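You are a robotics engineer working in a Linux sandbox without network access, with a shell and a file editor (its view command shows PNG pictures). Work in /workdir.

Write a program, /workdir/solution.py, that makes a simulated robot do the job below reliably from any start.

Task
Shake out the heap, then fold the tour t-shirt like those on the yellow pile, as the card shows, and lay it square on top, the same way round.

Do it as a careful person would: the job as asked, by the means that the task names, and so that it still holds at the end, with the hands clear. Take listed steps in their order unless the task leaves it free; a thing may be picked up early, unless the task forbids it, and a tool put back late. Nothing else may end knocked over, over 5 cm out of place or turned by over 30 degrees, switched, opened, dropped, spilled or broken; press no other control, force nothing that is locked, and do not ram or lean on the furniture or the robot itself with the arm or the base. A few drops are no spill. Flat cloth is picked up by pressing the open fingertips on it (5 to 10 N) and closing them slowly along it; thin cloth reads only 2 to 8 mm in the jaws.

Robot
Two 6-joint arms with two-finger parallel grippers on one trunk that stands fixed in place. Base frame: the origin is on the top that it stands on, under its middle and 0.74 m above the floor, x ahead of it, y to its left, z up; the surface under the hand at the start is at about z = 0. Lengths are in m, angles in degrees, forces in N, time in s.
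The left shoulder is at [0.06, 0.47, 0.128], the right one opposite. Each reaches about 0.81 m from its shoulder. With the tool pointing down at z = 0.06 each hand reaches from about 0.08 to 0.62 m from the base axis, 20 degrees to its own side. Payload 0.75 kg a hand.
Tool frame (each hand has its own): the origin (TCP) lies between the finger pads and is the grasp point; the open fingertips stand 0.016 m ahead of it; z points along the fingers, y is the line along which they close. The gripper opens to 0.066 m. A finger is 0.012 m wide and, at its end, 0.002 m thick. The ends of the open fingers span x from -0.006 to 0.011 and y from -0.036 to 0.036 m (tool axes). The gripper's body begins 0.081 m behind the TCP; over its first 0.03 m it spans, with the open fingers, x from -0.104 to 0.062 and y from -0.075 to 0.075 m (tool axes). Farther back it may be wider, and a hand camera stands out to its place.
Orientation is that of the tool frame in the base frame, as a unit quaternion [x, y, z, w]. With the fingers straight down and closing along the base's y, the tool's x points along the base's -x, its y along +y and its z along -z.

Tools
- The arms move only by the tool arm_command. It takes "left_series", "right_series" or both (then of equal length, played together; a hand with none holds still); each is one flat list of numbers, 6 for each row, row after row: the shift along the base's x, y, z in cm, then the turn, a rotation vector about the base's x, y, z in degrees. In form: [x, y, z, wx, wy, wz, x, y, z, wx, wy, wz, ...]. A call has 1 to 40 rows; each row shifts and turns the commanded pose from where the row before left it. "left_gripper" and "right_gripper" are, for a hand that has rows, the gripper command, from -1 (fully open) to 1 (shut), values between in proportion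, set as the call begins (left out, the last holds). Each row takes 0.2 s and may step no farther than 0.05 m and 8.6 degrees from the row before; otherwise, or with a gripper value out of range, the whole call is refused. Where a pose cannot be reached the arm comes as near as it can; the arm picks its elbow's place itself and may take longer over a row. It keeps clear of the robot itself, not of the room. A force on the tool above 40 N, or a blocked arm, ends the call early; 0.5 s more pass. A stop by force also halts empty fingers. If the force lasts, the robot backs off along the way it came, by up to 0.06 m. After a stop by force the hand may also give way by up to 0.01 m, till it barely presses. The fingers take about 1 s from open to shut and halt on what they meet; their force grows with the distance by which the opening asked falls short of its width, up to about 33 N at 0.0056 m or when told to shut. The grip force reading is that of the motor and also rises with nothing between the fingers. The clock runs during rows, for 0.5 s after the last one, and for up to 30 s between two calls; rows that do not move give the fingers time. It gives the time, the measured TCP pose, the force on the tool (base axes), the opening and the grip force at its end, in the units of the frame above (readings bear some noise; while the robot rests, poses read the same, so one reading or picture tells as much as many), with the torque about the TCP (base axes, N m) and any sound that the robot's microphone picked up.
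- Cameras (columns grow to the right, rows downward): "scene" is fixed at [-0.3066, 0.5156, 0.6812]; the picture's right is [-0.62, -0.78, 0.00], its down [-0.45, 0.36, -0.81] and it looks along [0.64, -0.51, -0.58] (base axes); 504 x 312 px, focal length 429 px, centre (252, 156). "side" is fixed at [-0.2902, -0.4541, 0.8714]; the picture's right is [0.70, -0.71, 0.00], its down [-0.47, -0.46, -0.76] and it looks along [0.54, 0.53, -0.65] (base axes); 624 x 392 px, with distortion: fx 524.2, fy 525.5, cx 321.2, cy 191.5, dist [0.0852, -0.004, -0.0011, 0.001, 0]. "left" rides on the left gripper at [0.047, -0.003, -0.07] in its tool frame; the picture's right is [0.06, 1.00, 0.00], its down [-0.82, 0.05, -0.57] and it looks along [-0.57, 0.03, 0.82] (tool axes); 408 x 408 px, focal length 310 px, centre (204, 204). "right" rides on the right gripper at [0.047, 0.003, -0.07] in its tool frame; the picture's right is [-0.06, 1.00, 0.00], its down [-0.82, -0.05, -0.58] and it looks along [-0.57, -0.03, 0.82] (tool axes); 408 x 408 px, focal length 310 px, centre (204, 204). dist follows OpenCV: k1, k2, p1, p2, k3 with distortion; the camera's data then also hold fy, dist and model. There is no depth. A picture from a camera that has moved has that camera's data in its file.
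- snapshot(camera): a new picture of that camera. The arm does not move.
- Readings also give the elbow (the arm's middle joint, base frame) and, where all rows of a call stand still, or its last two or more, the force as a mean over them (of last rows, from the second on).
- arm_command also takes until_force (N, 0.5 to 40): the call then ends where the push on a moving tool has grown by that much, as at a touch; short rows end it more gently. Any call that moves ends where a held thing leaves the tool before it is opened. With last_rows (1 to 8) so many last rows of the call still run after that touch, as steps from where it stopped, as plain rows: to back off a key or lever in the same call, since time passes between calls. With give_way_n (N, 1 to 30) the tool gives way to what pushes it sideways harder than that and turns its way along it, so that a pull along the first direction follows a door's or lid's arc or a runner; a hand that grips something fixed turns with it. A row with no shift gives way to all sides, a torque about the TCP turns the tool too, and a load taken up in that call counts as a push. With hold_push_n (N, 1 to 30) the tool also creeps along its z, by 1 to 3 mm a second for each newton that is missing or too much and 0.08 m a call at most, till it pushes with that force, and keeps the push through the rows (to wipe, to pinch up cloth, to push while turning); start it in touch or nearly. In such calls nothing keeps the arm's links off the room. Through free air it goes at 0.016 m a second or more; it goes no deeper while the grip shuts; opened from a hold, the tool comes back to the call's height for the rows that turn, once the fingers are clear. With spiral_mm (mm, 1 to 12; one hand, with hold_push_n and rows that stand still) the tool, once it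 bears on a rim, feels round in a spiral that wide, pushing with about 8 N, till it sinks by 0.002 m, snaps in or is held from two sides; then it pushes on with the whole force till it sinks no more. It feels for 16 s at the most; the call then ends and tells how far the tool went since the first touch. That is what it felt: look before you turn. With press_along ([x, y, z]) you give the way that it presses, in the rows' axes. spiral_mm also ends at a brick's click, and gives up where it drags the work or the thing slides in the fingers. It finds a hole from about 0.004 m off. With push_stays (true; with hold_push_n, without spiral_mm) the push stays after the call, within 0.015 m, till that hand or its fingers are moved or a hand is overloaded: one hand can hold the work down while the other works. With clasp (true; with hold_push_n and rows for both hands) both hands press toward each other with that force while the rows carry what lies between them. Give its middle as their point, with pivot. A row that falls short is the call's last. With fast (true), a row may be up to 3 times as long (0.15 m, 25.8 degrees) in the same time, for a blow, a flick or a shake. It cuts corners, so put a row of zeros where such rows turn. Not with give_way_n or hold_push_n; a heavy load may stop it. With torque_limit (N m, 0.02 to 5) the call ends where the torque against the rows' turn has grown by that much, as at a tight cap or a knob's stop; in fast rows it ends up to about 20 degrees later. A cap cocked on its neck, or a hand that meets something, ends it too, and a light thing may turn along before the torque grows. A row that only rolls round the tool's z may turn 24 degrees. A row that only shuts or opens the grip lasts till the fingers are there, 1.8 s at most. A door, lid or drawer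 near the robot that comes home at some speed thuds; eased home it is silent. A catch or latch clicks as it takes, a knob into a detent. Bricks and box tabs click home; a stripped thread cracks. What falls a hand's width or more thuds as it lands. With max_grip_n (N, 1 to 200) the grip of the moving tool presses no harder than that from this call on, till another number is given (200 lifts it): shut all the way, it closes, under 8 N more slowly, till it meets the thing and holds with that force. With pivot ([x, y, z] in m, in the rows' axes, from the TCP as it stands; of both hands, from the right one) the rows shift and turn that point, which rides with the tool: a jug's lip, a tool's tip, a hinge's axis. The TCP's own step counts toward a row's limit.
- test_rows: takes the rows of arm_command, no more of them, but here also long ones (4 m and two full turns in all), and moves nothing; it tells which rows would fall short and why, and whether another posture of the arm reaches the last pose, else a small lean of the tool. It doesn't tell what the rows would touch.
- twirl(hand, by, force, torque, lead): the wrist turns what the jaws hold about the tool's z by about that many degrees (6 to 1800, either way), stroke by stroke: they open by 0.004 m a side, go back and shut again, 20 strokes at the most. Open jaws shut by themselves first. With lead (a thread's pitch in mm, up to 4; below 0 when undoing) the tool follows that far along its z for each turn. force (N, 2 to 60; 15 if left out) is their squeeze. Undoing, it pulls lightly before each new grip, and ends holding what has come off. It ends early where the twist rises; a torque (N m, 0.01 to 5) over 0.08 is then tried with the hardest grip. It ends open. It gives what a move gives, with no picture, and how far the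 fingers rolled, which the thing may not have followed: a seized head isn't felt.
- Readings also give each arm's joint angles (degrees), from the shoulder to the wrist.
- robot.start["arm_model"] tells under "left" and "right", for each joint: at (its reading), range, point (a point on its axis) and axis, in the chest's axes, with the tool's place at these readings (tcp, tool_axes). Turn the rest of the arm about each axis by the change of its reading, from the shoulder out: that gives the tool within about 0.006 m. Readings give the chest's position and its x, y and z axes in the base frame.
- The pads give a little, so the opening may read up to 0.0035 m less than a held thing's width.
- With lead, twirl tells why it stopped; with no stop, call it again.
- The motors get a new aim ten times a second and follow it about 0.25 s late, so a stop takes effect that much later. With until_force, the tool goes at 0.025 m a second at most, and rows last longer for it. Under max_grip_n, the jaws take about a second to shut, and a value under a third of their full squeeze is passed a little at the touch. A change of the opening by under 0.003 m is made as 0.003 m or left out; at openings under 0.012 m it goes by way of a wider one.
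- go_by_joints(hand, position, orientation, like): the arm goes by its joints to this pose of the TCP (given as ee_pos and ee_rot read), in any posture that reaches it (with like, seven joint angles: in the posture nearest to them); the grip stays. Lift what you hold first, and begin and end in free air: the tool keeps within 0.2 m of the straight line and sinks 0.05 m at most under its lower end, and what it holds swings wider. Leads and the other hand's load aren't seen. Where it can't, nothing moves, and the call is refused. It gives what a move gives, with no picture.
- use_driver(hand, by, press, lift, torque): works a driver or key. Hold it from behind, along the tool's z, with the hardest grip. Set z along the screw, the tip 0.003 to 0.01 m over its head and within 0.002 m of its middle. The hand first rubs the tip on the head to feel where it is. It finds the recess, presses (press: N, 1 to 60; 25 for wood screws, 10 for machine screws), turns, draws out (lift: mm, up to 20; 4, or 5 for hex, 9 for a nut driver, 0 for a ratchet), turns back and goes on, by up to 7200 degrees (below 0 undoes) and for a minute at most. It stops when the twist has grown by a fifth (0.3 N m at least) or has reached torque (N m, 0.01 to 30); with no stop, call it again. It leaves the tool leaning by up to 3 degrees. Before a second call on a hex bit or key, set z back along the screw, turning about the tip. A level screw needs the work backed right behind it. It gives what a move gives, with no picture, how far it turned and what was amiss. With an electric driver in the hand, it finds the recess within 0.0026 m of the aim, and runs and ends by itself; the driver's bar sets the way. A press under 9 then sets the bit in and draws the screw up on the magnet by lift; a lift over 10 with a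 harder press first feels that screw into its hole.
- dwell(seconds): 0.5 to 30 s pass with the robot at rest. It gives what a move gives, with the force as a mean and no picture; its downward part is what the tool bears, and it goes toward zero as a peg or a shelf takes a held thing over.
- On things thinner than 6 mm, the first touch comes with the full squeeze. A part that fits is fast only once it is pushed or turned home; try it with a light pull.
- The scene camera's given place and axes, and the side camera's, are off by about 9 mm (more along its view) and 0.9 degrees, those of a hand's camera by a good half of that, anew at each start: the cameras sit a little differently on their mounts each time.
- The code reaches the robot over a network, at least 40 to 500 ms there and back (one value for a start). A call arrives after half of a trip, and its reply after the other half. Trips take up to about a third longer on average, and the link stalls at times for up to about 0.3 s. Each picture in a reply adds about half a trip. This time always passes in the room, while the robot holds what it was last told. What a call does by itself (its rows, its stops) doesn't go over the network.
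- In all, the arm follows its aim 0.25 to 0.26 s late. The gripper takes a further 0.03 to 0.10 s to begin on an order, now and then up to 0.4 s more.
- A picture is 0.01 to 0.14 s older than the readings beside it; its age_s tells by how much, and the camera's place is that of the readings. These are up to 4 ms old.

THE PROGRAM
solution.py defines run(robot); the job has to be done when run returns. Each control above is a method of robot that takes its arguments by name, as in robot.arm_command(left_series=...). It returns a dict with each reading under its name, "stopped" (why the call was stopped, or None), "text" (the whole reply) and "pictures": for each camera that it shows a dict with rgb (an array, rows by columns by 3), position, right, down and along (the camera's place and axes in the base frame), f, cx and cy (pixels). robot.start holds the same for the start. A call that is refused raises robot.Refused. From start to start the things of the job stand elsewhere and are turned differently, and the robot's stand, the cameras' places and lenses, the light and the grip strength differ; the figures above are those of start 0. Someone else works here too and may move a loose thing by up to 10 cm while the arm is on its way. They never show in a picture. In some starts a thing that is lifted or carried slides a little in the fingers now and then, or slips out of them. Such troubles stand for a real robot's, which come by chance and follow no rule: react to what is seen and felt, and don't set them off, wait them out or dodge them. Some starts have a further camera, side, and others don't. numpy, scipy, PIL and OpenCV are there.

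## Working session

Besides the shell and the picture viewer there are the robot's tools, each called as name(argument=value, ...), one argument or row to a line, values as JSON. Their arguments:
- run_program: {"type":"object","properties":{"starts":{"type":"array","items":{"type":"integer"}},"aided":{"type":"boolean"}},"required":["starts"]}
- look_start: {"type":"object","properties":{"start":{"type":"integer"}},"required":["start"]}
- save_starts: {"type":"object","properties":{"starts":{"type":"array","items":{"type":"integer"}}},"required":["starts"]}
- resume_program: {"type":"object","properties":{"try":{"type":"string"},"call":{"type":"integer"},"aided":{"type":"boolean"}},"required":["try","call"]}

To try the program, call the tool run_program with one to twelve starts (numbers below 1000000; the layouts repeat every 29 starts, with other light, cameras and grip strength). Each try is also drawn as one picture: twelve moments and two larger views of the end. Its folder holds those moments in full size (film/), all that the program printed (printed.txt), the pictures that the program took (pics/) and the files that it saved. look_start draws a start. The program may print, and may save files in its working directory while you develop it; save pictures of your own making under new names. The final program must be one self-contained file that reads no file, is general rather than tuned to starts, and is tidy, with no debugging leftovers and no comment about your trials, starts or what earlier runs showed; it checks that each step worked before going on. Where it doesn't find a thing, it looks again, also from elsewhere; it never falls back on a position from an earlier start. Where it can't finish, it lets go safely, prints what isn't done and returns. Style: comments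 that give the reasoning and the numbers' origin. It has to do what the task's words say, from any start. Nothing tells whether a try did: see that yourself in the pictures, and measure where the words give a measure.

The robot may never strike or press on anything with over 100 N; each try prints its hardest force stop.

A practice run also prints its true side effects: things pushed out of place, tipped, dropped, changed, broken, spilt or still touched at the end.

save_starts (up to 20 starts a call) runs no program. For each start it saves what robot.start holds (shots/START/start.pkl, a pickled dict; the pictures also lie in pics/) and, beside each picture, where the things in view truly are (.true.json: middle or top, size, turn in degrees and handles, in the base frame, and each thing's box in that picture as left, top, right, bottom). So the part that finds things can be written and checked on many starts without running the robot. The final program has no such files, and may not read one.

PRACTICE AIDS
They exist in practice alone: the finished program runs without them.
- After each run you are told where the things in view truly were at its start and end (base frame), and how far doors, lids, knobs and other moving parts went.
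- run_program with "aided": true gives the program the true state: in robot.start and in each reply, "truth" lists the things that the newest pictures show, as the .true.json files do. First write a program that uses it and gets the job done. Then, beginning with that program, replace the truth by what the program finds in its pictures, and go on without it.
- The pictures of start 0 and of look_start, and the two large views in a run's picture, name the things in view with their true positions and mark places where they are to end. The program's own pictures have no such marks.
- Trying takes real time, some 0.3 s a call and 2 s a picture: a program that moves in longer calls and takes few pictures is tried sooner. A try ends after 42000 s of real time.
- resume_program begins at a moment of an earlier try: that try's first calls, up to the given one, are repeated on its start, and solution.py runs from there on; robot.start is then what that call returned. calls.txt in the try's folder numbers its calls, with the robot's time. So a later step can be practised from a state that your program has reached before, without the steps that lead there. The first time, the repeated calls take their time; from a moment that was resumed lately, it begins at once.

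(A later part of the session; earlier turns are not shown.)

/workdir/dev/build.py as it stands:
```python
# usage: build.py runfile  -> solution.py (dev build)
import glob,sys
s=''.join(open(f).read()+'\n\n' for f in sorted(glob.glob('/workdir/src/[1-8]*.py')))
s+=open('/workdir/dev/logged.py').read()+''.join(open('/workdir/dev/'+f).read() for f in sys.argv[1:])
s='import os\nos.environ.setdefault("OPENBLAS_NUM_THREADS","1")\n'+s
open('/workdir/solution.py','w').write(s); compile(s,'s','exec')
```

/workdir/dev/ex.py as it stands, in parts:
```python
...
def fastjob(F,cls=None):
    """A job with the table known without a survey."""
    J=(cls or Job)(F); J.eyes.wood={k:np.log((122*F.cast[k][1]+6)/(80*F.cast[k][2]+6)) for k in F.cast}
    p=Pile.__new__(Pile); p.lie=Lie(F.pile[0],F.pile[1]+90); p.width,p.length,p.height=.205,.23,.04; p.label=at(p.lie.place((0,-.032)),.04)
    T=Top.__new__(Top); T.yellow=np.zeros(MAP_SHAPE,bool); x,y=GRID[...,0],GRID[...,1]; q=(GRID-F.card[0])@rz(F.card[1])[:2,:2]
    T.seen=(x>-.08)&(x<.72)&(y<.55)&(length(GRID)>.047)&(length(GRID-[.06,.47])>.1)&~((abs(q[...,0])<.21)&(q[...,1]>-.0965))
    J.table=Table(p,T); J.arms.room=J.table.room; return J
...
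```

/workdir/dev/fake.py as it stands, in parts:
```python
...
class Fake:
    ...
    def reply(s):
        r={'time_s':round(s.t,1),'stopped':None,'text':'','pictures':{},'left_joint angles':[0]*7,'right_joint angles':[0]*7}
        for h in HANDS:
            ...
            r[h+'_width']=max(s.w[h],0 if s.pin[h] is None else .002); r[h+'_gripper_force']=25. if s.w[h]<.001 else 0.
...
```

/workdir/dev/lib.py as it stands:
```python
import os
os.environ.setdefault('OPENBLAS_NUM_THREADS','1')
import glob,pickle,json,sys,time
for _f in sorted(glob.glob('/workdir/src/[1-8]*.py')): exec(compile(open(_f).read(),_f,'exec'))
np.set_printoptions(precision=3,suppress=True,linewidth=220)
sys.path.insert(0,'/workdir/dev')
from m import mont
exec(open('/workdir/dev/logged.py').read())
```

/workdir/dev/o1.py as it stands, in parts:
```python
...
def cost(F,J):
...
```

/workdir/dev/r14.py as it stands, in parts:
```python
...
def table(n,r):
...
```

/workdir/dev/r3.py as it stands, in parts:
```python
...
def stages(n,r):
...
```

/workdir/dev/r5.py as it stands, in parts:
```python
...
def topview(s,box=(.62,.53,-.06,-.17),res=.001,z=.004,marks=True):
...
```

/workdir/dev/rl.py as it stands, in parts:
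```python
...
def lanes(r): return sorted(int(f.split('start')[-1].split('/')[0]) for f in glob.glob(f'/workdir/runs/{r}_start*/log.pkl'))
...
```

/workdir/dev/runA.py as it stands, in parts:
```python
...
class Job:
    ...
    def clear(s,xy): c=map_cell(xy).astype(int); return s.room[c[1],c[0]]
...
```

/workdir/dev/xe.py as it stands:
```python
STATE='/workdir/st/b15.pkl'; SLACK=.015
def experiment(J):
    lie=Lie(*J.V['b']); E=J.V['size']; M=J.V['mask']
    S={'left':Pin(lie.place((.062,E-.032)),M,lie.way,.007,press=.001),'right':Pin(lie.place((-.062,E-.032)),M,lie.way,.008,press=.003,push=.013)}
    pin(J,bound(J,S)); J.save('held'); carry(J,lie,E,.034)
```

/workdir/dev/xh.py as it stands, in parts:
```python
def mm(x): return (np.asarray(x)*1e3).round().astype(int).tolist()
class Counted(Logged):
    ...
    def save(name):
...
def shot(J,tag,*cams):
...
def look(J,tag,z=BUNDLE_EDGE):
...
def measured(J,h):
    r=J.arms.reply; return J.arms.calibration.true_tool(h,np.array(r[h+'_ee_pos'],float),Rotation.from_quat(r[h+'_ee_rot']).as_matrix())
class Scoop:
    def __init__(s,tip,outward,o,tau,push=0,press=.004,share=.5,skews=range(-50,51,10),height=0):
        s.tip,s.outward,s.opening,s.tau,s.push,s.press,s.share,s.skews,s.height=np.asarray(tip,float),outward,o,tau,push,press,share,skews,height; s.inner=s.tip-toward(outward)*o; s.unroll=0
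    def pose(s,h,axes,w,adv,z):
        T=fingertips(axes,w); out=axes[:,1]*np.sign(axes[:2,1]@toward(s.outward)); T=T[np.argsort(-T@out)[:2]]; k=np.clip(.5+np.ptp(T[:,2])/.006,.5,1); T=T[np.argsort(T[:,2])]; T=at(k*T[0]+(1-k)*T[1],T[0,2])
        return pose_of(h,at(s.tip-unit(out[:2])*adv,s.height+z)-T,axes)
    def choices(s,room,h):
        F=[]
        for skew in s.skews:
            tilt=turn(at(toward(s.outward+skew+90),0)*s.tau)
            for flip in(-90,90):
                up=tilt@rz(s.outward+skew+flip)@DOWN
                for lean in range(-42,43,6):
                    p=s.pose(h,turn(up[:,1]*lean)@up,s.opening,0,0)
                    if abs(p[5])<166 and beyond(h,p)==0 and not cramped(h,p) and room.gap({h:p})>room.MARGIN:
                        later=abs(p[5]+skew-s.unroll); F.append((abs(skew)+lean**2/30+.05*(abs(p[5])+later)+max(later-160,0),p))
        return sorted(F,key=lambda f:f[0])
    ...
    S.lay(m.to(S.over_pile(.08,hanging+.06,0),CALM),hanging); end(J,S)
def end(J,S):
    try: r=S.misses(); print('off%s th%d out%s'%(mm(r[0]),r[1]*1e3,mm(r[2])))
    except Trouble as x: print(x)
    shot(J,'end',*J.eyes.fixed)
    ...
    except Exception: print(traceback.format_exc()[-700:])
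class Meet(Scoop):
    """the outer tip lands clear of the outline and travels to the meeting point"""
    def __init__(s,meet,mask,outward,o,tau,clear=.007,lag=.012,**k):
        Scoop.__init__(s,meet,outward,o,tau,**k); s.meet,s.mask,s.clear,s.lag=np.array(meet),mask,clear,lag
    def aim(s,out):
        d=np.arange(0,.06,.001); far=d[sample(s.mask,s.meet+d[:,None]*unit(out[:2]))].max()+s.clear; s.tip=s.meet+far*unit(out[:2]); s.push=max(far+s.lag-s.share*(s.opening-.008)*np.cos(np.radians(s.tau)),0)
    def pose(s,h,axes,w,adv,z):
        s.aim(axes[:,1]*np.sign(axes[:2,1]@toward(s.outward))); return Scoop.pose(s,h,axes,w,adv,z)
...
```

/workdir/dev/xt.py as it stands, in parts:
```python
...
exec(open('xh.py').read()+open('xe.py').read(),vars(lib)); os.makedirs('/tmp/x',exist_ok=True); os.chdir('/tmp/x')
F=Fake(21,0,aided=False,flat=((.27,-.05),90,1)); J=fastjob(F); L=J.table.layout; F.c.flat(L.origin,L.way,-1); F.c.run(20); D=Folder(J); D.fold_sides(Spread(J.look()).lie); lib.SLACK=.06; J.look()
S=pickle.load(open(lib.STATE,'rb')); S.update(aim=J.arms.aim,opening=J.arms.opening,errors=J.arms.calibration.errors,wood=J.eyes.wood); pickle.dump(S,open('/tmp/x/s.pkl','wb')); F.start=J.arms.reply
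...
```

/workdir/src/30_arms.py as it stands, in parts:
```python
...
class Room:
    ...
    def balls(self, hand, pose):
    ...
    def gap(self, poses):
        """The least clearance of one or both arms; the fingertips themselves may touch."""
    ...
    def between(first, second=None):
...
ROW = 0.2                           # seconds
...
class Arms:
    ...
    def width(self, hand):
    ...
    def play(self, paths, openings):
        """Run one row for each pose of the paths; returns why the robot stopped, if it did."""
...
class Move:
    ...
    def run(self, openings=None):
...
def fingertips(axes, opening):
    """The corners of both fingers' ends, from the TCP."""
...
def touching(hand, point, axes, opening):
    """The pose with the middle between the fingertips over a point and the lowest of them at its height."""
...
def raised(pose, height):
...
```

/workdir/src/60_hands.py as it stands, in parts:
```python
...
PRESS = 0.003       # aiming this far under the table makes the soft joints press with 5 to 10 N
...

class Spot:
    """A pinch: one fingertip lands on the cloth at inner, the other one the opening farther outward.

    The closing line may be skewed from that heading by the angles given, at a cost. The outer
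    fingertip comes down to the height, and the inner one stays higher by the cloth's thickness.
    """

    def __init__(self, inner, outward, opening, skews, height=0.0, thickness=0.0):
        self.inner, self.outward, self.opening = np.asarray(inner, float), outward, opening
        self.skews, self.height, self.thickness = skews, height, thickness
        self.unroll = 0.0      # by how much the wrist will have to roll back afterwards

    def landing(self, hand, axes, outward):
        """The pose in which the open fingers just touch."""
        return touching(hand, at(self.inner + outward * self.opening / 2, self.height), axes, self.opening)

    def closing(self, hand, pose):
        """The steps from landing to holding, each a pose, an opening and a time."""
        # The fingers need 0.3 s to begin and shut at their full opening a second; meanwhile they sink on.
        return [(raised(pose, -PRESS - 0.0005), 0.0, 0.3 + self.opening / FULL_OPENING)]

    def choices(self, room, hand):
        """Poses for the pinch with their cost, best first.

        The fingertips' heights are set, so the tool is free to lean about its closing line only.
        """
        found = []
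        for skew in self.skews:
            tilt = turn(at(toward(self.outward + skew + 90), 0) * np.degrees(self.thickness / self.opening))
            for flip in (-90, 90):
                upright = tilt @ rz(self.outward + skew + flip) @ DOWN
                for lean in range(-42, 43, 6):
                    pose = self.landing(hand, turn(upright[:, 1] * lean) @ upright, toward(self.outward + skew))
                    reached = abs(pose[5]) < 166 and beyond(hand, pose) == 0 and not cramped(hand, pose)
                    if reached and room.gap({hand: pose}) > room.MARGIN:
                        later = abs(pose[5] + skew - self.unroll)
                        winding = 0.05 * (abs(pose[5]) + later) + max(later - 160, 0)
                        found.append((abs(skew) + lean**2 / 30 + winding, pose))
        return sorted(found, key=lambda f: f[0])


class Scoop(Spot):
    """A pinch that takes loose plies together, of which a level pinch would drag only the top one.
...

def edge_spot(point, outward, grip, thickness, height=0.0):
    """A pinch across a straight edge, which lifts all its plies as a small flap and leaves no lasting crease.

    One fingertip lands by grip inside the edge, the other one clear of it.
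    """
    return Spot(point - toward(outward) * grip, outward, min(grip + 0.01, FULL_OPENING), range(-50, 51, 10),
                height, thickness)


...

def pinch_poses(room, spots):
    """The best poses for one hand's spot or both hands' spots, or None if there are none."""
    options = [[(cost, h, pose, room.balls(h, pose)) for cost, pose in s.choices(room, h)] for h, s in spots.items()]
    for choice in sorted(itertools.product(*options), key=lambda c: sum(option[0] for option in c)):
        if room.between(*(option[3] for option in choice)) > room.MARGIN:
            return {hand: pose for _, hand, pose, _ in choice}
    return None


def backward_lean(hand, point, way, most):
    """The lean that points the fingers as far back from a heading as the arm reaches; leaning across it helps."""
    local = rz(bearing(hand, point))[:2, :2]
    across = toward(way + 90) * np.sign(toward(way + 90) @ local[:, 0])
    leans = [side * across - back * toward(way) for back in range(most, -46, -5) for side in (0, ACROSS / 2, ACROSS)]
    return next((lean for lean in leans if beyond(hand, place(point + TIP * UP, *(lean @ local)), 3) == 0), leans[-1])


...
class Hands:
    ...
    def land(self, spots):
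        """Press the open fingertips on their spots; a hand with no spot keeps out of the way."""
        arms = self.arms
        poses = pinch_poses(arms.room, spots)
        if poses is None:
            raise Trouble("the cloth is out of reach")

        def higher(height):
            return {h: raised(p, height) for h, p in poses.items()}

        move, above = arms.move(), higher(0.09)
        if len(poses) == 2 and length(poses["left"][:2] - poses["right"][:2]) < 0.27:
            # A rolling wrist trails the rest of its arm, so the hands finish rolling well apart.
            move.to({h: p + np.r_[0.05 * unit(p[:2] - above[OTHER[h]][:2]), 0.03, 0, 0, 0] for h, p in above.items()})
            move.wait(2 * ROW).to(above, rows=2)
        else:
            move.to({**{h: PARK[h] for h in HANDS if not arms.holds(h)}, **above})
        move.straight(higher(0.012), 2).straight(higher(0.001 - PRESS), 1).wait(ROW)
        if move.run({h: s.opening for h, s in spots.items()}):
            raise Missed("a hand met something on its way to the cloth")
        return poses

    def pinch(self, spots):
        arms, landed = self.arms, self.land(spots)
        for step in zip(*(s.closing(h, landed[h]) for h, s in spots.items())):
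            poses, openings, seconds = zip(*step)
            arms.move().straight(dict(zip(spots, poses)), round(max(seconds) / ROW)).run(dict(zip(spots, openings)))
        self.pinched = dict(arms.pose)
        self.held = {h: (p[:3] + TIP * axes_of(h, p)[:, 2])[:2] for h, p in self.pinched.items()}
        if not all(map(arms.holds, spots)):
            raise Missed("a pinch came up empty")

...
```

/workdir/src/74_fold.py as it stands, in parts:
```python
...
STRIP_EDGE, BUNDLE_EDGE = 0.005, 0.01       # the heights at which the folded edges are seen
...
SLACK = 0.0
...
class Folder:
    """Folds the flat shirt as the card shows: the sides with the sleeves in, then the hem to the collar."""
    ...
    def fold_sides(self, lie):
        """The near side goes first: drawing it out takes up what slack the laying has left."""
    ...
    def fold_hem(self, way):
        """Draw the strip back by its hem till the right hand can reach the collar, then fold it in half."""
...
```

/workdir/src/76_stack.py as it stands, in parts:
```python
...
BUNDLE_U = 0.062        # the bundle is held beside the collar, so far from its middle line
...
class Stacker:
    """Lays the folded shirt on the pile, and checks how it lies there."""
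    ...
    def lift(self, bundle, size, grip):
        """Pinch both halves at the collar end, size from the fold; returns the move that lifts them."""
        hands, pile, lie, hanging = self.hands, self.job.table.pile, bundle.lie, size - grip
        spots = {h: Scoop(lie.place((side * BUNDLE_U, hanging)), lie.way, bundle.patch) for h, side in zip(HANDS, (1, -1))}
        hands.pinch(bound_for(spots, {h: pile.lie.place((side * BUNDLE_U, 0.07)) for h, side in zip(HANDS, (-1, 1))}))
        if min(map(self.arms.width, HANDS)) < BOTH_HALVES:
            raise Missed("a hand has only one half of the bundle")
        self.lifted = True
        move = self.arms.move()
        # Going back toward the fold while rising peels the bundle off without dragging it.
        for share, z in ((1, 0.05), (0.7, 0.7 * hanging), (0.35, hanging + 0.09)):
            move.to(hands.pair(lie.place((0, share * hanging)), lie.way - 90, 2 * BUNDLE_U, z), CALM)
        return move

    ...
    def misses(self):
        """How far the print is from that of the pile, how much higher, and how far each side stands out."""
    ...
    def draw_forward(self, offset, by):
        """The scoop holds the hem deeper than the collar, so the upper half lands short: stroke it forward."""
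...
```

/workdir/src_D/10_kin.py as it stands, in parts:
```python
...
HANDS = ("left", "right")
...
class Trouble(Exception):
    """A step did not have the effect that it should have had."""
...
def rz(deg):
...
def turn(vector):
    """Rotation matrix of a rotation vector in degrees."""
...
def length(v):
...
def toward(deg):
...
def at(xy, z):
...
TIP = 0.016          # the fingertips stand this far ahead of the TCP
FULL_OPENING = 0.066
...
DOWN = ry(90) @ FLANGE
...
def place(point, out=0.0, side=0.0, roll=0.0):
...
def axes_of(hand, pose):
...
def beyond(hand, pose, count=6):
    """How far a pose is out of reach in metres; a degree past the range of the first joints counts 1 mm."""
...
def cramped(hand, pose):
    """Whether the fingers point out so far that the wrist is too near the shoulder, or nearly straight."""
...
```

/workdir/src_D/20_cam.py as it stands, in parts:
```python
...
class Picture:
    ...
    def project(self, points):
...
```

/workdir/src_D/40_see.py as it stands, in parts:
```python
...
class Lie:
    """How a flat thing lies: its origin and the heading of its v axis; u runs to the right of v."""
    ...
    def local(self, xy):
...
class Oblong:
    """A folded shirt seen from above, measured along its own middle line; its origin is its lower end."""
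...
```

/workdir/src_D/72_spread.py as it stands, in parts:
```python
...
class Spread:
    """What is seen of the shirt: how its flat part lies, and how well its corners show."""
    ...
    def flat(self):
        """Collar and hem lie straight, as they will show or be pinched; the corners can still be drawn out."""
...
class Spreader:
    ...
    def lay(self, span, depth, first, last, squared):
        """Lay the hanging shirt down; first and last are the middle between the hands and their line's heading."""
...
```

```bash
cd /workdir/dev; python3 - <<'EOF'
s=open('xh.py').read()
s=s[:s.index('class Scoop:')]+s[s.index('def end(J,S):'):s.index('class Meet(Scoop):')]
open('xh2.py','w').write(s)
open('xe.py','w').write('''STATE='/workdir/st/b15.pkl'; SLACK=.015
def experiment(J):
    class B: lie=Lie(*J.V['b']); patch=type('P',(),dict(mask=J.V['mask']))
    E=J.V['size']; S=Stacker(J); A=J.arms; g=.028
    m=S.lift(B,E,g); print('w',[round(A.width(h)*1e3,1) for h in HANDS],[A.reply[h+'_force'] for h in HANDS]); shot(J,'jaw shut',*HANDS)
    S.hanging=lambda:shot(J,'hang',*J.eyes.fixed); S.lay(m,E,E-g-.006)
    land=J.hands.land
    def land2(sp):
        r=land(sp); print('landed',A.pose['right'],measured(J,'right')[0],A.reply['right_force']); return r
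    J.hands.land=land2
    for k in range(3):
        off,th,out=S.misses(); shot(J,'end',*J.eyes.fixed); short=np.clip(out[3]-.004,0,.01)-off[1]; print('off%s th%d out%s short%d'%(mm(off),th*1e3,mm(out),short*1e3)); J.save('laid%d'%k)
        if k==2 or (k and short<.007): break
        S.draw_forward(off,max(short,.012)); print('stroked',A.pose['right'],measured(J,'right')[0],A.reply['right_force']); shot(J,'jaw lay','right')
''')
t=open('xt.py').read().replace("xh.py","xh2.py"); open('xt.py','w').write(t)
EOF
time python3 xt.py 2>&1 | tail -20
```

```text
Traceback (most recent call last):
  File "<string>", line 31, in run
  File "<string>", line 37, in experiment
  File "/workdir/src/76_stack.py", line 22, in lift
    raise Missed("a hand has only one half of the bundle")
lib.Missed: a hand has only one half of the bundle

{}
real	0m8.727s
user	0m8.223s
sys	0m0.333s
```

```bash
cd /workdir/dev; sed -i 's/lib.SLACK=.06;/lib.SLACK=.06; lib.BOTH_HALVES=0;/' xt.py; cat > /tmp/xt2.py <<'EOF'
from ex import *
import lib
exec(open('xh2.py').read()+open('xe.py').read(),vars(lib)); os.makedirs('/tmp/x',exist_ok=True); os.chdir('/tmp/x')
F=Fake(21,0,aided=False,flat=((.27,-.05),90,1)); J=fastjob(F); L=J.table.layout; F.c.flat(L.origin,L.way,-1); F.c.run(20); D=Folder(J); D.fold_sides(Spread(J.look()).lie); lib.SLACK=.06; lib.BOTH_HALVES=0
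way=D.fold_hem(90); p=J.look(BUNDLE_EDGE); b=Oblong(p,way)
S=pickle.load(open(lib.STATE,'rb')); S.update(aim=J.arms.aim,opening=J.arms.opening,errors=J.arms.calibration.errors,wood=J.eyes.wood); S['V'].update(b=(b.lie.origin,b.lie.way),size=b.length,mask=p.mask); pickle.dump(S,open('/tmp/x/s.pkl','wb')); F.start=J.arms.reply
lib.STATE='/tmp/x/s.pkl'; lib.run(F); print(F.warn)
EOF
cp /tmp/xt2.py xt2.py; time python3 xt2.py 2>&1 | tail -20
```

```text
w [2.0, 2.0] [[0, 0, np.float64(1.0494541013532592)], [0, 0, np.float64(1.036270984977582)]]
Traceback (most recent call last):
  File "<string>", line 31, in run
  File "<string>", line 44, in experiment
  File "/workdir/src/76_stack.py", line 67, in misses
    raise Trouble("the print does not show on top")
lib.Trouble: the print does not show on top

{'arms': (0.004, 36.7)}
real	0m21.314s
user	0m20.907s
sys	0m0.349s
```

```bash
cd /workdir/dev; cat > /tmp/t3.py <<'EOF'
import sys; sys.path.insert(0,'/workdir/dev')
from ex import *
for st in (21,0,3,8,14):
    F=Fake(st,0,aided=False,flat=((.27,-.05),90,1)); J=fastjob(F); S=Stacker(J); S.draw_forward(np.zeros(2),.015); print(st,J.arms.pose['right'].round(3),F.warn)
EOF
python3 /tmp/t3.py && python3 build.py xh2.py xe.py
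```

```text
21 [ 0.21  -0.217  0.064  0.     0.    52.674] {}
0 [ 0.141 -0.205  0.064  0.     0.    60.836] {}
3 [ 0.235 -0.249  0.064  0.     0.    62.332] {}
8 [ 0.241 -0.204  0.064  0.     0.    47.435] {}
14 [ 0.268 -0.214  0.064  0.     0.    26.638] {}
```

resume_program(
  try="015_start21",
  call=111,
  aided=true,
)

```text
start 21: the program ran to its end; ended at 248 s after 38 calls; force stops 0; side effects: none; picture: runs/017_start21/film.png
truly, at the start (base frame, m): tour t-shirt middle [0.177, 0.139, 0.035], its own corners (two of the hem, then the upper outer ends) [[0.152, 0.199, 0.001], [0.199, 0.148, 0.001], [0.165, 0.033, 0.002], [0.137, 0.115, 0.001]], the middle of its top edge [0.156, 0.124, 0.078], 17% lying open; orange patch plug middle [0.328, -0.539, 0.007], turned 11.0 degrees; orange patch plug middle [0.292, -0.539, 0.007], turned 172.0 degrees; red patch plug middle [0.253, -0.539, 0.007], turned 8.0 degrees; red patch plug middle [0.217, -0.539, 0.007], turned 155.0 degrees; orange patch lead middle [0.31, -0.65, 0.003]; red patch lead middle [0.235, -0.65, 0.003]; folded tour t-shirt middle [0.128, -0.231, 0.031], turned -80.0 degrees; folded tour t-shirt middle [0.124, -0.238, 0.01], turned -82.0 degrees; folding card middle [0.625, -0.137, 0.133], turned -88.0 degrees
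truly, at the end (base frame, m): tour t-shirt middle [0.121, -0.245, 0.055], its own corners (two of the hem, then the upper outer ends) [[0.24, -0.195, 0.061], [0.194, -0.244, 0.056], [0.133, -0.202, 0.056], [0.135, -0.288, 0.058]], the middle of its top edge [0.211, -0.22, 0.057], 27% lying open; folded tour t-shirt middle [0.129, -0.231, 0.031], turned -80.0 degrees; folded tour t-shirt middle [0.124, -0.238, 0.01], turned -82.0 degrees
w [6.8, 7.2] [[-2.5, 1.5, 10.6], [-2.0, 2.7, 9.5]]
off[8, -13] th34 out[0, -1, 12, 7] short16
saved laid0 129 t228
landed [ 0.173 -0.236  0.065  0.     0.    56.27 ] [ 0.174 -0.239  0.071] [0.7, 1.0, 3.3]
stroked [ 0.195 -0.233  0.065  0.     0.    56.27 ] [ 0.189 -0.237  0.066] [-4.0, -3.2, 3.2]
off[9, -8] th33 out[0, -1, 14, 10] short14
saved laid1 139 t238
landed [ 0.178 -0.236  0.065  0.     0.    55.302] [ 0.178 -0.235  0.073] [-0.9, 0.6, 2.7]
stroked [ 0.198 -0.233  0.065  0.     0.    55.302] [ 0.194 -0.237  0.068] [-3.6, -3.1, 0.2]
off[9, -6] th31 out[0, -1, 15, 12] short13
saved laid2 149 t247
```

```bash
cd /workdir/dev; python3 xv.py 017
```

```text
corners [[101, 89, 26], [-86, 119, 6], [-86, -105, 11], [111, -99, 18]] hem [[-25, 118, 21], [14, 63, 18]] neck [[-6, 80, 26]] top 40
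corners [[105, 90, 13], [-86, 120, 5], [-86, -104, 14], [111, -98, 8]] hem [[-23, 120, 20], [18, 66, 14]] neck [[-2, 87, 18]] top 38
corners [[63, 134, 7], [-86, 121, 4], [-85, -104, 16], [111, -98, 9]] hem [[-23, 121, 20], [19, 69, 15]] neck [[-2, 89, 16]] top 39
```

View /workdir/view/a.jpg

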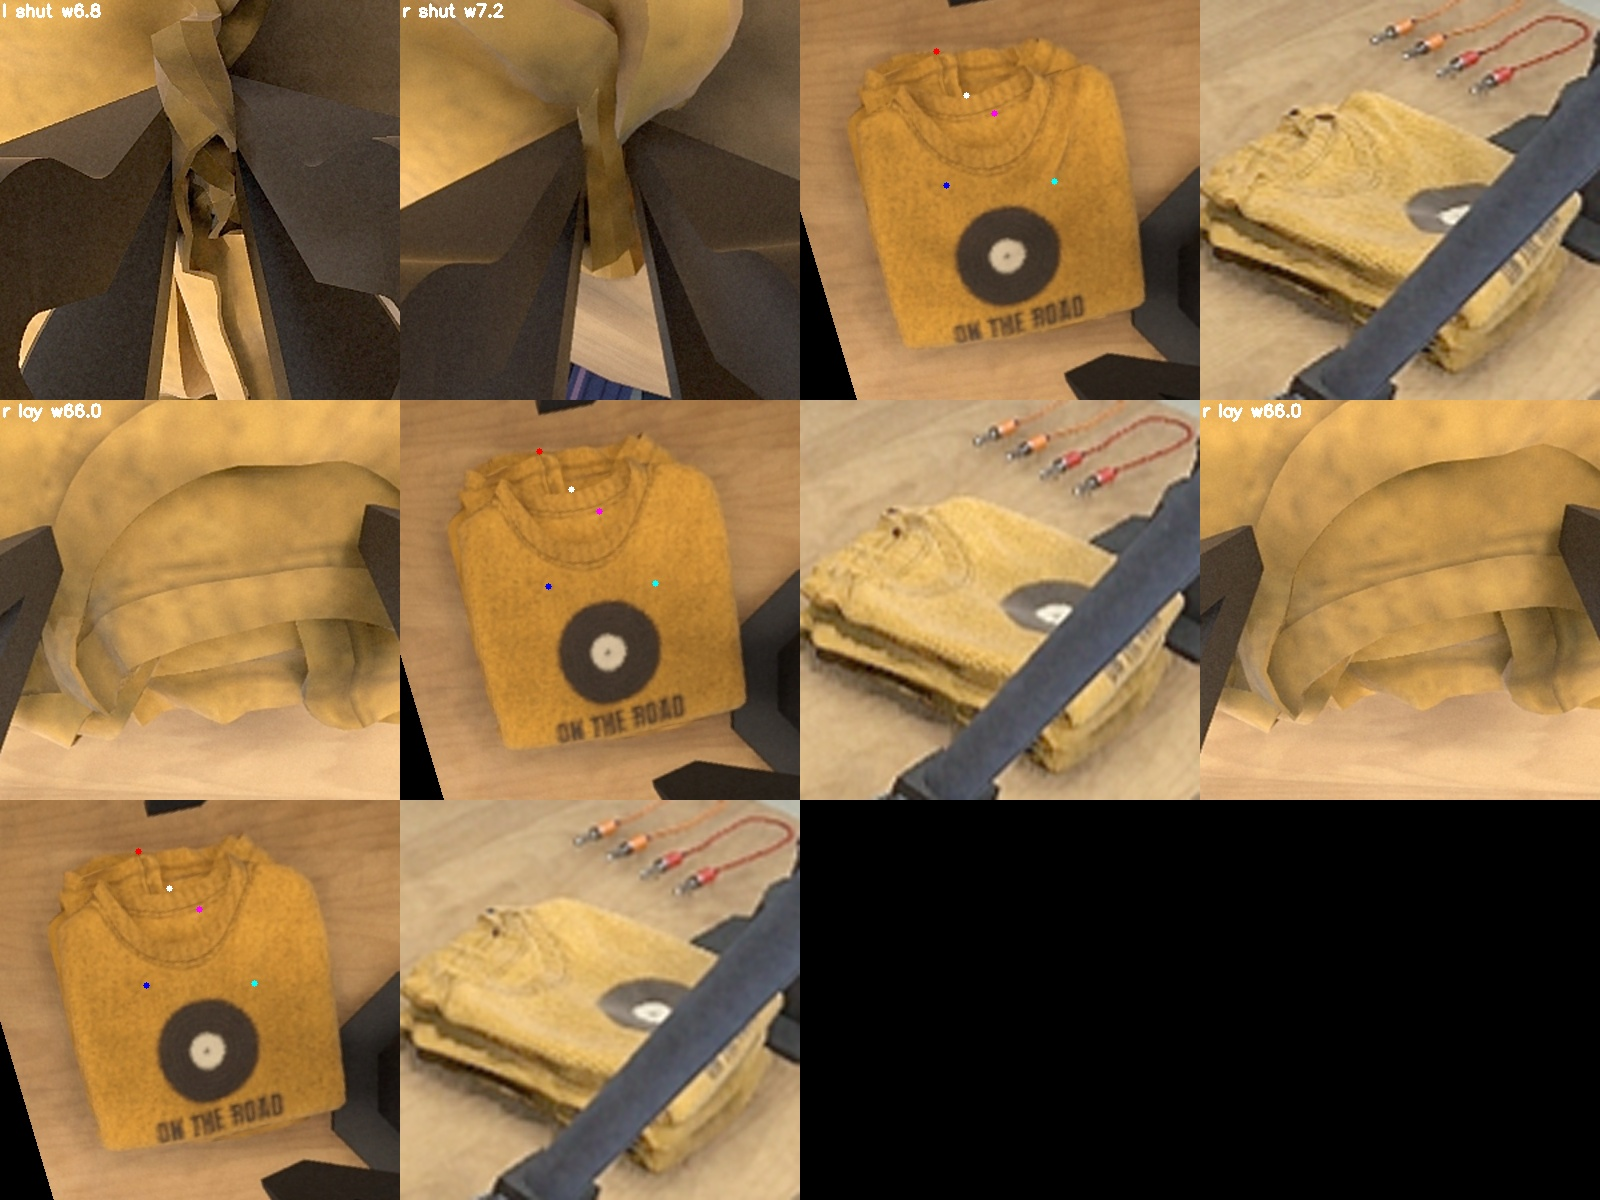

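```bash
cd /workdir/dev; cat ../runs/014_start21/printed.txt ../runs/016_start21/printed.txt; cat r5.py | head -40; cat > xw.py <<'EOF'
# xw.py runs... : the hanging bundle from the fixed cameras
from r5 import *
ims=[]
def gam(im): im=im[...,::-1].astype(np.float32); return (255*(im/im.max())**.7).astype(np.uint8)
for r in sys.argv[1:]:
    n=lanes(r)[0]; G=L(n,r)
    for s,e in zip(stages(n,r),[e for e in G if e[0]=='note' and e[3][0]=='look']):
        if s['stage']=='hang':
            c=(e[4]['pose']['left'][:3]+e[4]['pose']['right'][:3])/2-[0,0,.07]; t=s['tr']
            print(r,'tips',[(e[4]['pose'][h][:3]+TIP*axes_of(h,e[4]['pose'][h])[:,2]).round(3) for h in HANDS],'hem',t['own_corners'][:2],'neck',t['neck'],t['corners'],t['top_z'])
            for p in s['P']:
                if p.name not in HANDS:
                    u=p.project(c); k=.17*p.lens[0,0]/length(c-p.pos); ims.append(cv2.resize(gam(cv2.getRectSubPix(p.rgb,(int(2*k),int(2*k)),tuple(map(float,u)))),(600,600),interpolation=cv2.INTER_CUBIC))
cv2.imwrite('/workdir/view/a.jpg',np.vstack([np.hstack(ims[i:i+2]) for i in range(0,len(ims),2)]))
EOF
python3 xw.py 015 017
```

```text
saved drag 104 t189
collar [0.309 0.125]
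bundle [ 0.316 -0.117] 91 251 [200, 204, 212]
saved bundle 111 t196
left skew 0 pose [  0.375   0.13    0.026  22.511 -19.831 131.379] {'opening': 0.05, 'tau': 30, 'push': 0.03, 'press': 0.004, 'share': 0.5}
right skew 50 pose [  0.257   0.115   0.026  15.226 -30.524  14.585] {'opening': 0.045, 'tau': 25, 'push': 0.01, 'press': 0.004, 'share': 0.5}
  down l w49.8 out z3.2 v-0 in z28.3 F[-5, 8, 17] r w44.3 out z5.2 v2 in z24.0 F[-1, 3, 8] 
  push l w50.4 out z3.0 v-15 in z28.2 F[-7, 13, 16] r w44.3 out z5.0 v2 in z23.7 F[1, 9, 10] 
  c1 l w34.3 out z3.0 v-26 in z20.1 F[-5, 9, 17] r w31.9 out z4.8 v-3 in z18.3 F[-2, 6, 11] 
  c2 l w21.3 out z3.3 v-33 in z14.0 F[-2, 9, 14] r w18.7 out z5.1 v-8 in z13.0 F[-3, -6, 7] 
  c3 l w3.1 out z3.1 v-42 in z4.6 F[-1, 8, 12] r w2.3 out z10.2 v-8 in z5.6 F[-2, -1, 7] 
saved held 126 t209
the print does not show on top
{'left': (0, 90, -6, np.float64(0.037000000000000005)), 'right': (40, -90, -24, np.float64(0.040999999999999995))}
  push l w38.1 out z2.5 v36 in z9.4 v-2 F[-8, 11, 14] r w40.4 out z2.9 v38 in z10.7 v-2 F[0, 7, 10] 
  shut l w3.9 out z5.4 v-4 in z6.8 v-8 F[-1, 1, 10] r w4.2 out z6.8 v-2 in z8.3 v-6 F[-1, -1, 8] 
saved held 117 t205
the print does not show on top
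# r5.py round "[starts]" : results of side lays (raw top views)
from r3 import *
def topview(s,box=(.62,.53,-.06,-.17),res=.001,z=.004,marks=True):
    x1,y1,x0,y0=box; sh=(int((x1-x0)/res),int((y1-y0)/res)); G=np.stack(np.meshgrid(x1-res*np.arange(sh[0]),y1-res*np.arange(sh[1]),indexing='ij'),-1); tot=np.zeros(sh,np.float32)+1e-9; im=np.zeros(sh+(3,),np.float32)
    for p in s['P']:
        if p.name not in HANDS: continue
        f=lambda a:p.onto(a,np.array([x1,y1,z]),(0,-res,0),(-res,0,0),sh); ex=yellowness(p.rgb)-s['wood'][p.name]
        w=(f(shrink(ex>-.11,3).astype(np.float32))>.99)+1e-4*(f(np.ones(ex.shape,np.float32))>.99); w=w*np.exp(-12*length(G-p.pos[:2])/p.pos[2])*1e6
        wood=np.median(p.rgb[abs(ex)<.04][:,0]) if (abs(ex)<.04).any() else 150
        im+=w[...,None]*f(p.rgb)*(165/wood); tot+=w
    im=(im/tot[...,None])[...,::-1].clip(0,255).astype(np.uint8).copy(); q=lambda p:(int(round((y1-p[1])/res)),int(round((x1-p[0])/res)))
    if marks and s['tr'] and 'own_corners' in s['tr']:
        for i,c in enumerate(s['tr']['own_corners']+[s['tr']['neck']]): cv2.circle(im,q(c),3,[(0,0,255),(255,0,255),(255,0,0),(255,255,0),(255,255,255)][i],-1)
    if marks:
        for sp in s.get('spots',{}).values(): a,b=tipsof(sp); cv2.line(im,q(a),q(b),(0,160,0),2)
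    return im,q
if __name__=='__main__':
    ims=[]
    for n in eval(sys.argv[2]):
        for s in stages(n,sys.argv[1]):
            if s['stage']=='spread' and 'rep' in s and eval(sys.argv[3],{'o':s['tr']['lies_open'],'t':s['t']}):
                im,q=topview(s,res=.0015); cv2.putText(im,'%d t%.0f %.2f'%(n,s['t'],s['tr']['lies_open']),(3,18),0,.7,(255,255,255),2); ims.append(im)
    print(len(ims)); c=int(sys.argv[4]); mont(ims,'/workdir/view/a.jpg',c,min(450,int(2000/c)))
015 tips [array([-0.015, -0.2  ,  0.286]), array([-0.   , -0.306,  0.285])] hem [[-0.013, -0.234, 0.292], [-0.01, -0.27, 0.278]] neck [-0.01, -0.251, 0.286] [[0.033, -0.368, 0.116], [0.008, -0.166, 0.276], [-0.042, -0.178, 0.191], [-0.005, -0.375, 0.126]] 0.311
017 tips [array([-0.024, -0.193,  0.281]), array([-0.007, -0.315,  0.281])] hem [[-0.019, -0.218, 0.294], [-0.021, -0.276, 0.265]] neck [-0.031, -0.253, 0.274] [[0.067, -0.357, 0.125], [0.032, -0.179, 0.101], [-0.034, -0.165, 0.254], [0.001, -0.362, 0.221]] 0.308
```

View /workdir/view/a.jpg

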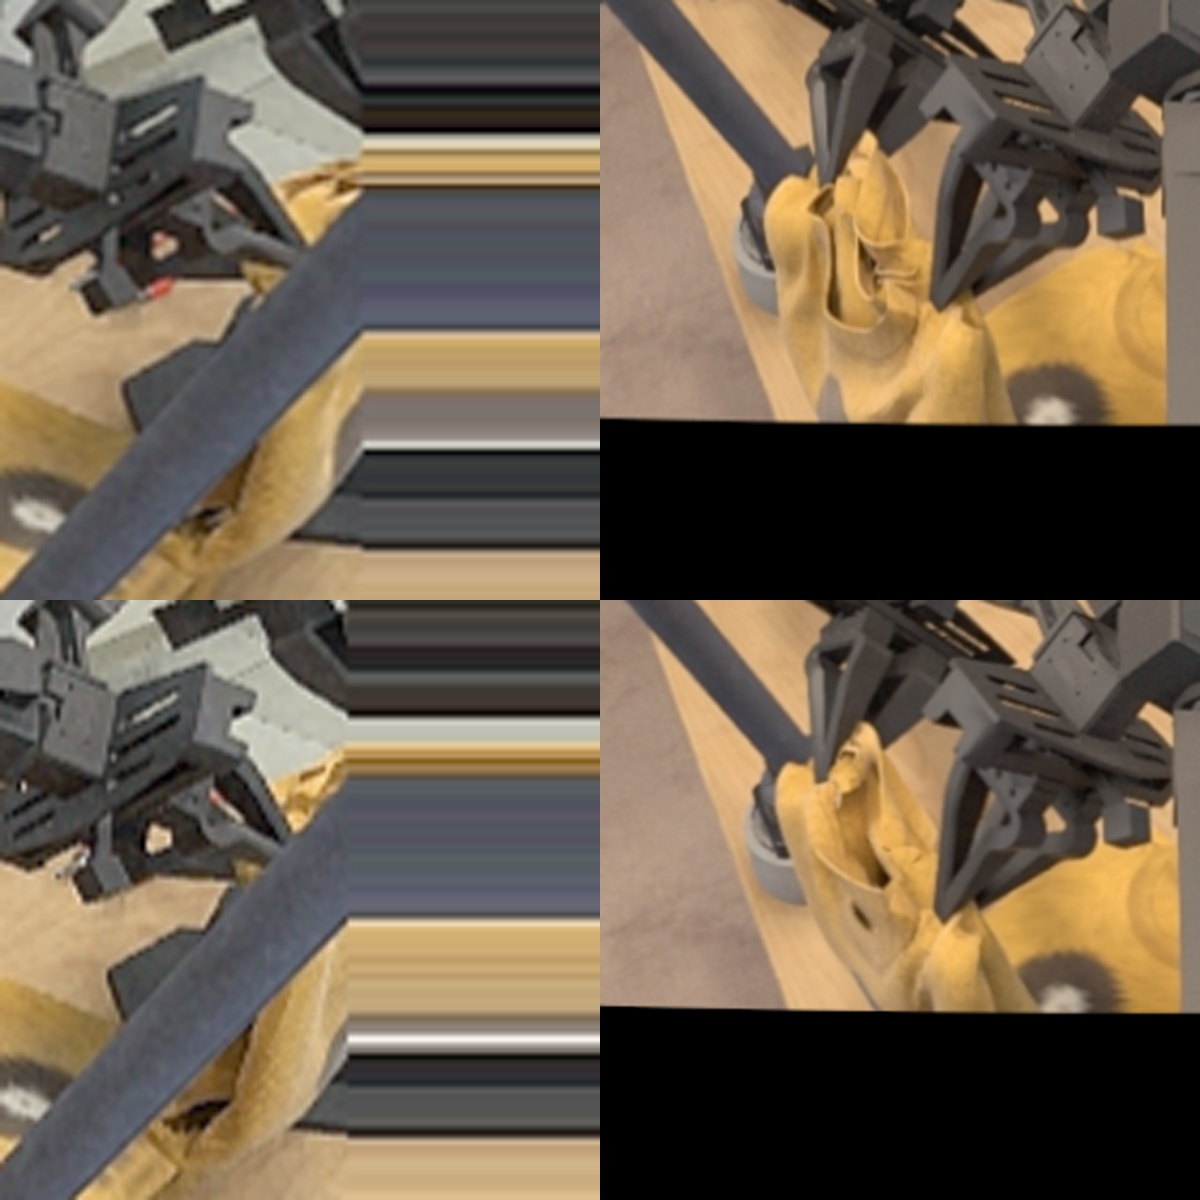

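```bash
cd /workdir/dev; ls ../runs/014_start21/*.pkl ../st; cat > /tmp/v1.py <<'EOF'
import sys; sys.path.insert(0,'/workdir/dev')
from r5 import *
ims=[]
for r in('014','015'):
    D=pickle.load(open('/workdir/runs/%s_start21/bundle.pkl'%r,'rb')); V=D['V']; print(V.keys(),V['b'],V['size'],D['n']); l=Lie(*V['b'])
    s=[s for s in stages(21,r) if s['stage']=='hem'][-1]; c=l.place((0,.15)); im,q=topview(s,(c[0]+.14,c[1]+.14,c[0]-.14,c[1]-.14),.0004,.01)
    for u in(-.062,.062):
        for d in(0,.009,.034,.06): cv2.circle(im,q(l.place((u,V['size']-d))),3,(255,0,0),-1)
    ims.append(im[:690,:690])
cv2.imwrite('/workdir/view/a.jpg',np.hstack(ims))
EOF
python3 /tmp/v1.py
```

```text
../runs/014_start21/bundle.pkl
../runs/014_start21/drag.pkl
../runs/014_start21/held.pkl
../runs/014_start21/log.pkl

../st:
b15.pkl
s21.pkl
dict_keys(['strip', 'guess', 'collar', 'b', 'size', 'ends']) (array([ 0.316, -0.117]), np.float64(91.44022307710037)) 0.2511952489390271 111
dict_keys(['b', 'size', 'mask']) (array([ 0.335, -0.097]), np.float64(95.30300679244115)) 0.2346735392159302 111
```

View /workdir/view/a.jpg

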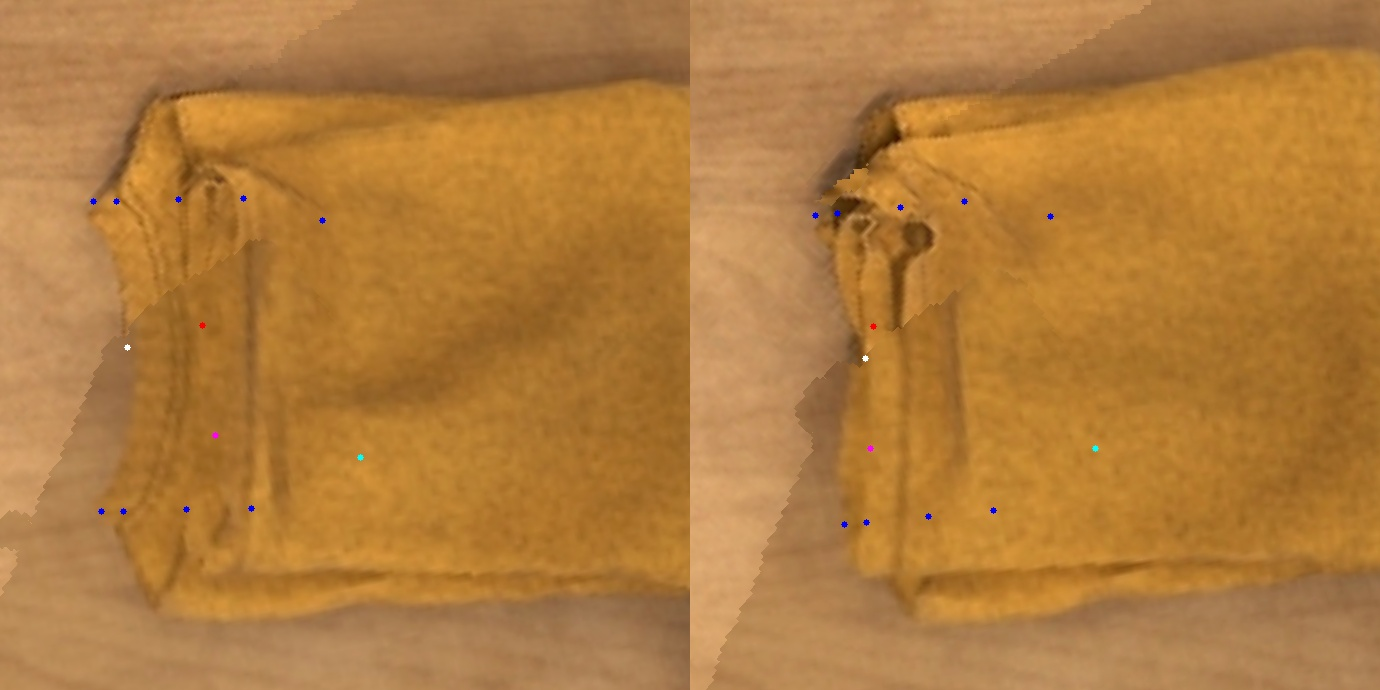

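```bash
cd /workdir; cp -r src src_scoop; python3 - <<'EOF'
p='src/60_hands.py'; s=open(p).read()
old=s[s.index('class Spot:'):s.index('def edge_spot(')]
new='''class Spot:
    """A pinch: one fingertip lands on the cloth at inner, the other one the opening farther outward.

    The closing line may be skewed from that heading by the angles given, at a cost. The outer
    fingertip comes down to the height, and the inner one stays higher by the cloth's thickness.
    """

    def __init__(self, inner, outward, opening, skews, height=0.0, thickness=0.0):
        self.inner, self.outward, self.opening = np.asarray(inner, float), outward, opening
        self.skews, self.height, self.thickness = skews, height, thickness
        self.unroll = 0.0      # by how much the wrist will have to roll back afterwards

    def middle(self, skew):
        return self.inner + toward(self.outward + skew) * self.opening / 2

    def pose(self, hand, grasp, opening):
        """The pose in which the fingers, so far open, just touch; a grasp is a skew, a flip and a lean."""
        skew, flip, lean = grasp
        tilt = min(np.degrees(self.thickness / opening), 20)
        upright = turn(at(toward(self.outward + skew + 90), 0) * tilt) @ rz(self.outward + skew + flip) @ DOWN
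        return touching(hand, at(self.middle(skew), self.height), turn(upright[:, 1] * lean) @ upright, opening)

    def poses(self, hand, grasp):
        return [self.pose(hand, grasp, self.opening)]

    def closing(self, hand, grasp):
        """The steps from landing to holding, each a pose, an opening and a time."""
        # The fingers need 0.3 s to begin and shut at their full opening a second; meanwhile they sink on.
        return [(raised(self.pose(hand, grasp, self.opening), -PRESS - 0.0005), 0.0, 0.3 + self.opening / FULL_OPENING)]

    def choices(self, room, hand):
        """The grasps that are in reach, each with its cost and its pose, best first.

        The fingertips' heights are set, so the tool is free to lean about its closing line only.
        """
        found = []
        for grasp in itertools.product(self.skews, (-90, 90), range(-42, 43, 6)):
            poses, (skew, _, lean) = self.poses(hand, grasp), grasp
            if all(abs(p[5]) < 166 and beyond(hand, p) == 0 and not cramped(hand, p)
                   and room.gap({hand: p}) > room.MARGIN for p in poses):
                later = abs(poses[0][5] + skew - self.unroll)
                winding = 0.05 * (abs(poses[0][5]) + later) + max(later - 160, 0)
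                found.append((abs(skew) + lean**2 / 30 + winding, grasp, poses[0]))
        return sorted(found, key=lambda f: f[0])


class Step(Spot):
    """A pinch across the step from a thin layer up to a thick stack; each fingertip drags only what it bears on.

    To keep the outer one bearing, the jaws close by stages and tilt more at each.
    """

    def middle(self, skew):
        return super().middle(0)

    def poses(self, hand, grasp):
        return [self.pose(hand, grasp, w) for w in np.linspace(self.opening, 0.008, 4)]

    def closing(self, hand, grasp):
        stages = zip(self.poses(hand, grasp), np.linspace(self.opening, 0.008, 4))
        return [(raised(pose, -PRESS), w, ROW) if w > 0.01 else (raised(pose, -PRESS), 0.0, 3 * ROW)
                for pose, w in stages][1:]


'''
s=s.replace(old,new)
old=s[s.index('def pinch_poses('):s.index('def backward_lean(')]
new='''def grasps_for(room, spots):
    """The best grasps for one hand's spot or both hands' spots, or None if there are none."""
    options = [[(cost, h, grasp, room.balls(h, pose)) for cost, grasp, pose in s.choices(room, h)]
               for h, s in spots.items()]
    for choice in sorted(itertools.product(*options), key=lambda c: sum(option[0] for option in c)):
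        if room.between(*(option[3] for option in choice)) > room.MARGIN:
            return {hand: grasp for _, hand, grasp, _ in choice}
    return None


'''
s=s.replace(old,new)
s=s.replace('''        poses = pinch_poses(arms.room, spots)
        if poses is None:
            raise Trouble("the cloth is out of reach")
''','''        grasps = grasps_for(arms.room, spots)
        if grasps is None:
            raise Trouble("the cloth is out of reach")
        poses = {h: s.poses(h, grasps[h])[0] for h, s in spots.items()}
''').replace('''to the cloth")
        return poses''','''to the cloth")
        return grasps''').replace("arms, landed = self.arms, self.land(spots)","arms, grasps = self.arms, self.land(spots)").replace("s.closing(h, landed[h])","s.closing(h, grasps[h])")
open(p,'w').write(s)
p='src/72_spread.py'; s=open(p).read().replace('pinch_poses','grasps_for'); open(p,'w').write(s)
p='src/76_stack.py'; s=open(p).read()
s=s.replace('''        spots = {h: Scoop(lie.place((side * BUNDLE_U, hanging)), lie.way, bundle.patch) for h, side in zip(HANDS, (1, -1))}
''','''        spots = {h: Step(lie.place((side * BUNDLE_U, hanging)), lie.way, grip - 0.014, range(-40, 41, 10), 0.001, 0.0065)
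                 for h, side in zip(HANDS, (1, -1))}
''').replace("for share, z in ((1, 0.05), (0.7, 0.7 * hanging), (0.35, hanging + 0.09)):","for share, z in ((1.05, 0.05), (0.7, 0.7 * hanging), (0.35, hanging + 0.09)):")
open(p,'w').write(s)
EOF
cp runs/014_start21/bundle.pkl st/b14.pkl; cd dev; cat > xe.py <<'EOF'
STATE='/workdir/st/b14.pkl'; SLACK=.015
def experiment(J):
    class B: lie=Lie(*J.V['b'])
    E=J.V['size']-.002; S=Stacker(J); A=J.arms; g=.070; play=A.play; on=[1]; T0={}
    def play2(paths,openings):
        r=play(paths,openings)
        if on:
            o=[]
            for h in HANDS:
                p,a=measured(J,h); T=p+fingertips(a,A.width(h)); v=B.lie.local(T[:,:2])[:,1]; k=np.argsort(-(T-p)@a[:,1]*np.sign(a[:2,1]@B.lie.axes[:,1]))
                o.append('%s w%.1f out z%.1f v%.0f in z%.1f v%.0f F%s'%(h[0],A.width(h)*1e3,T[k[:2],2].min()*1e3,(v[k[:2]].mean()-E)*1e3,T[k[2:],2].min()*1e3,(v[k[2:]].mean()-E)*1e3,np.round(A.reply[h+'_force']).astype(int).tolist()))
            print(*o,r or ''); shot(J,'jaw %d'%len(on),*HANDS); on.append(1)
        return r
    A.play=play2
    try: m=S.lift(B,E,g)
    finally: on.clear(); print(J.hands.pinched)
    J.save('held'); S.hanging=lambda:(shot(J,'hang',*J.eyes.fixed),J.save('hang')); S.lay(m,E,E-g); end(J,S); J.save('laid')
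EOF
sed -i "s/'Spot'/'Spot'/" xt2.py; python3 xt2.py 2>&1 | tail -12; python3 build.py xh2.py xe.py
```

```text
l w56.0 out z0.0 v-14 in z6.5 v-70 F[0, 0, 2] r w56.0 out z0.0 v-18 in z6.5 v-66 F[0, 0, 2] 
l w40.0 out z-0.0 v-22 in z6.5 v-62 F[0, 0, 3] r w40.0 out z0.0 v-25 in z6.5 v-59 F[0, 0, 3] 
l w24.0 out z0.0 v-30 in z6.4 v-54 F[0, 0, 3] r w24.0 out z0.0 v-32 in z6.4 v-52 F[0, 0, 3] 
l w2.0 out z-0.3 v-41 in z0.3 v-43 F[0, 0, 1] r w2.0 out z-0.3 v-41 in z0.3 v-43 F[0, 0, 1] 
{'left': array([  0.399,   0.104,   0.016,   5.684, -22.49 , 136.08 ]), 'right': array([  0.266,   0.102,   0.016,  10.995, -33.787,  35.921])}
saved held 123 t56
saved hang 126 t61
the print does not show on top
saved laid 138 t73
{'arms': (0.004, 36.7)}
```

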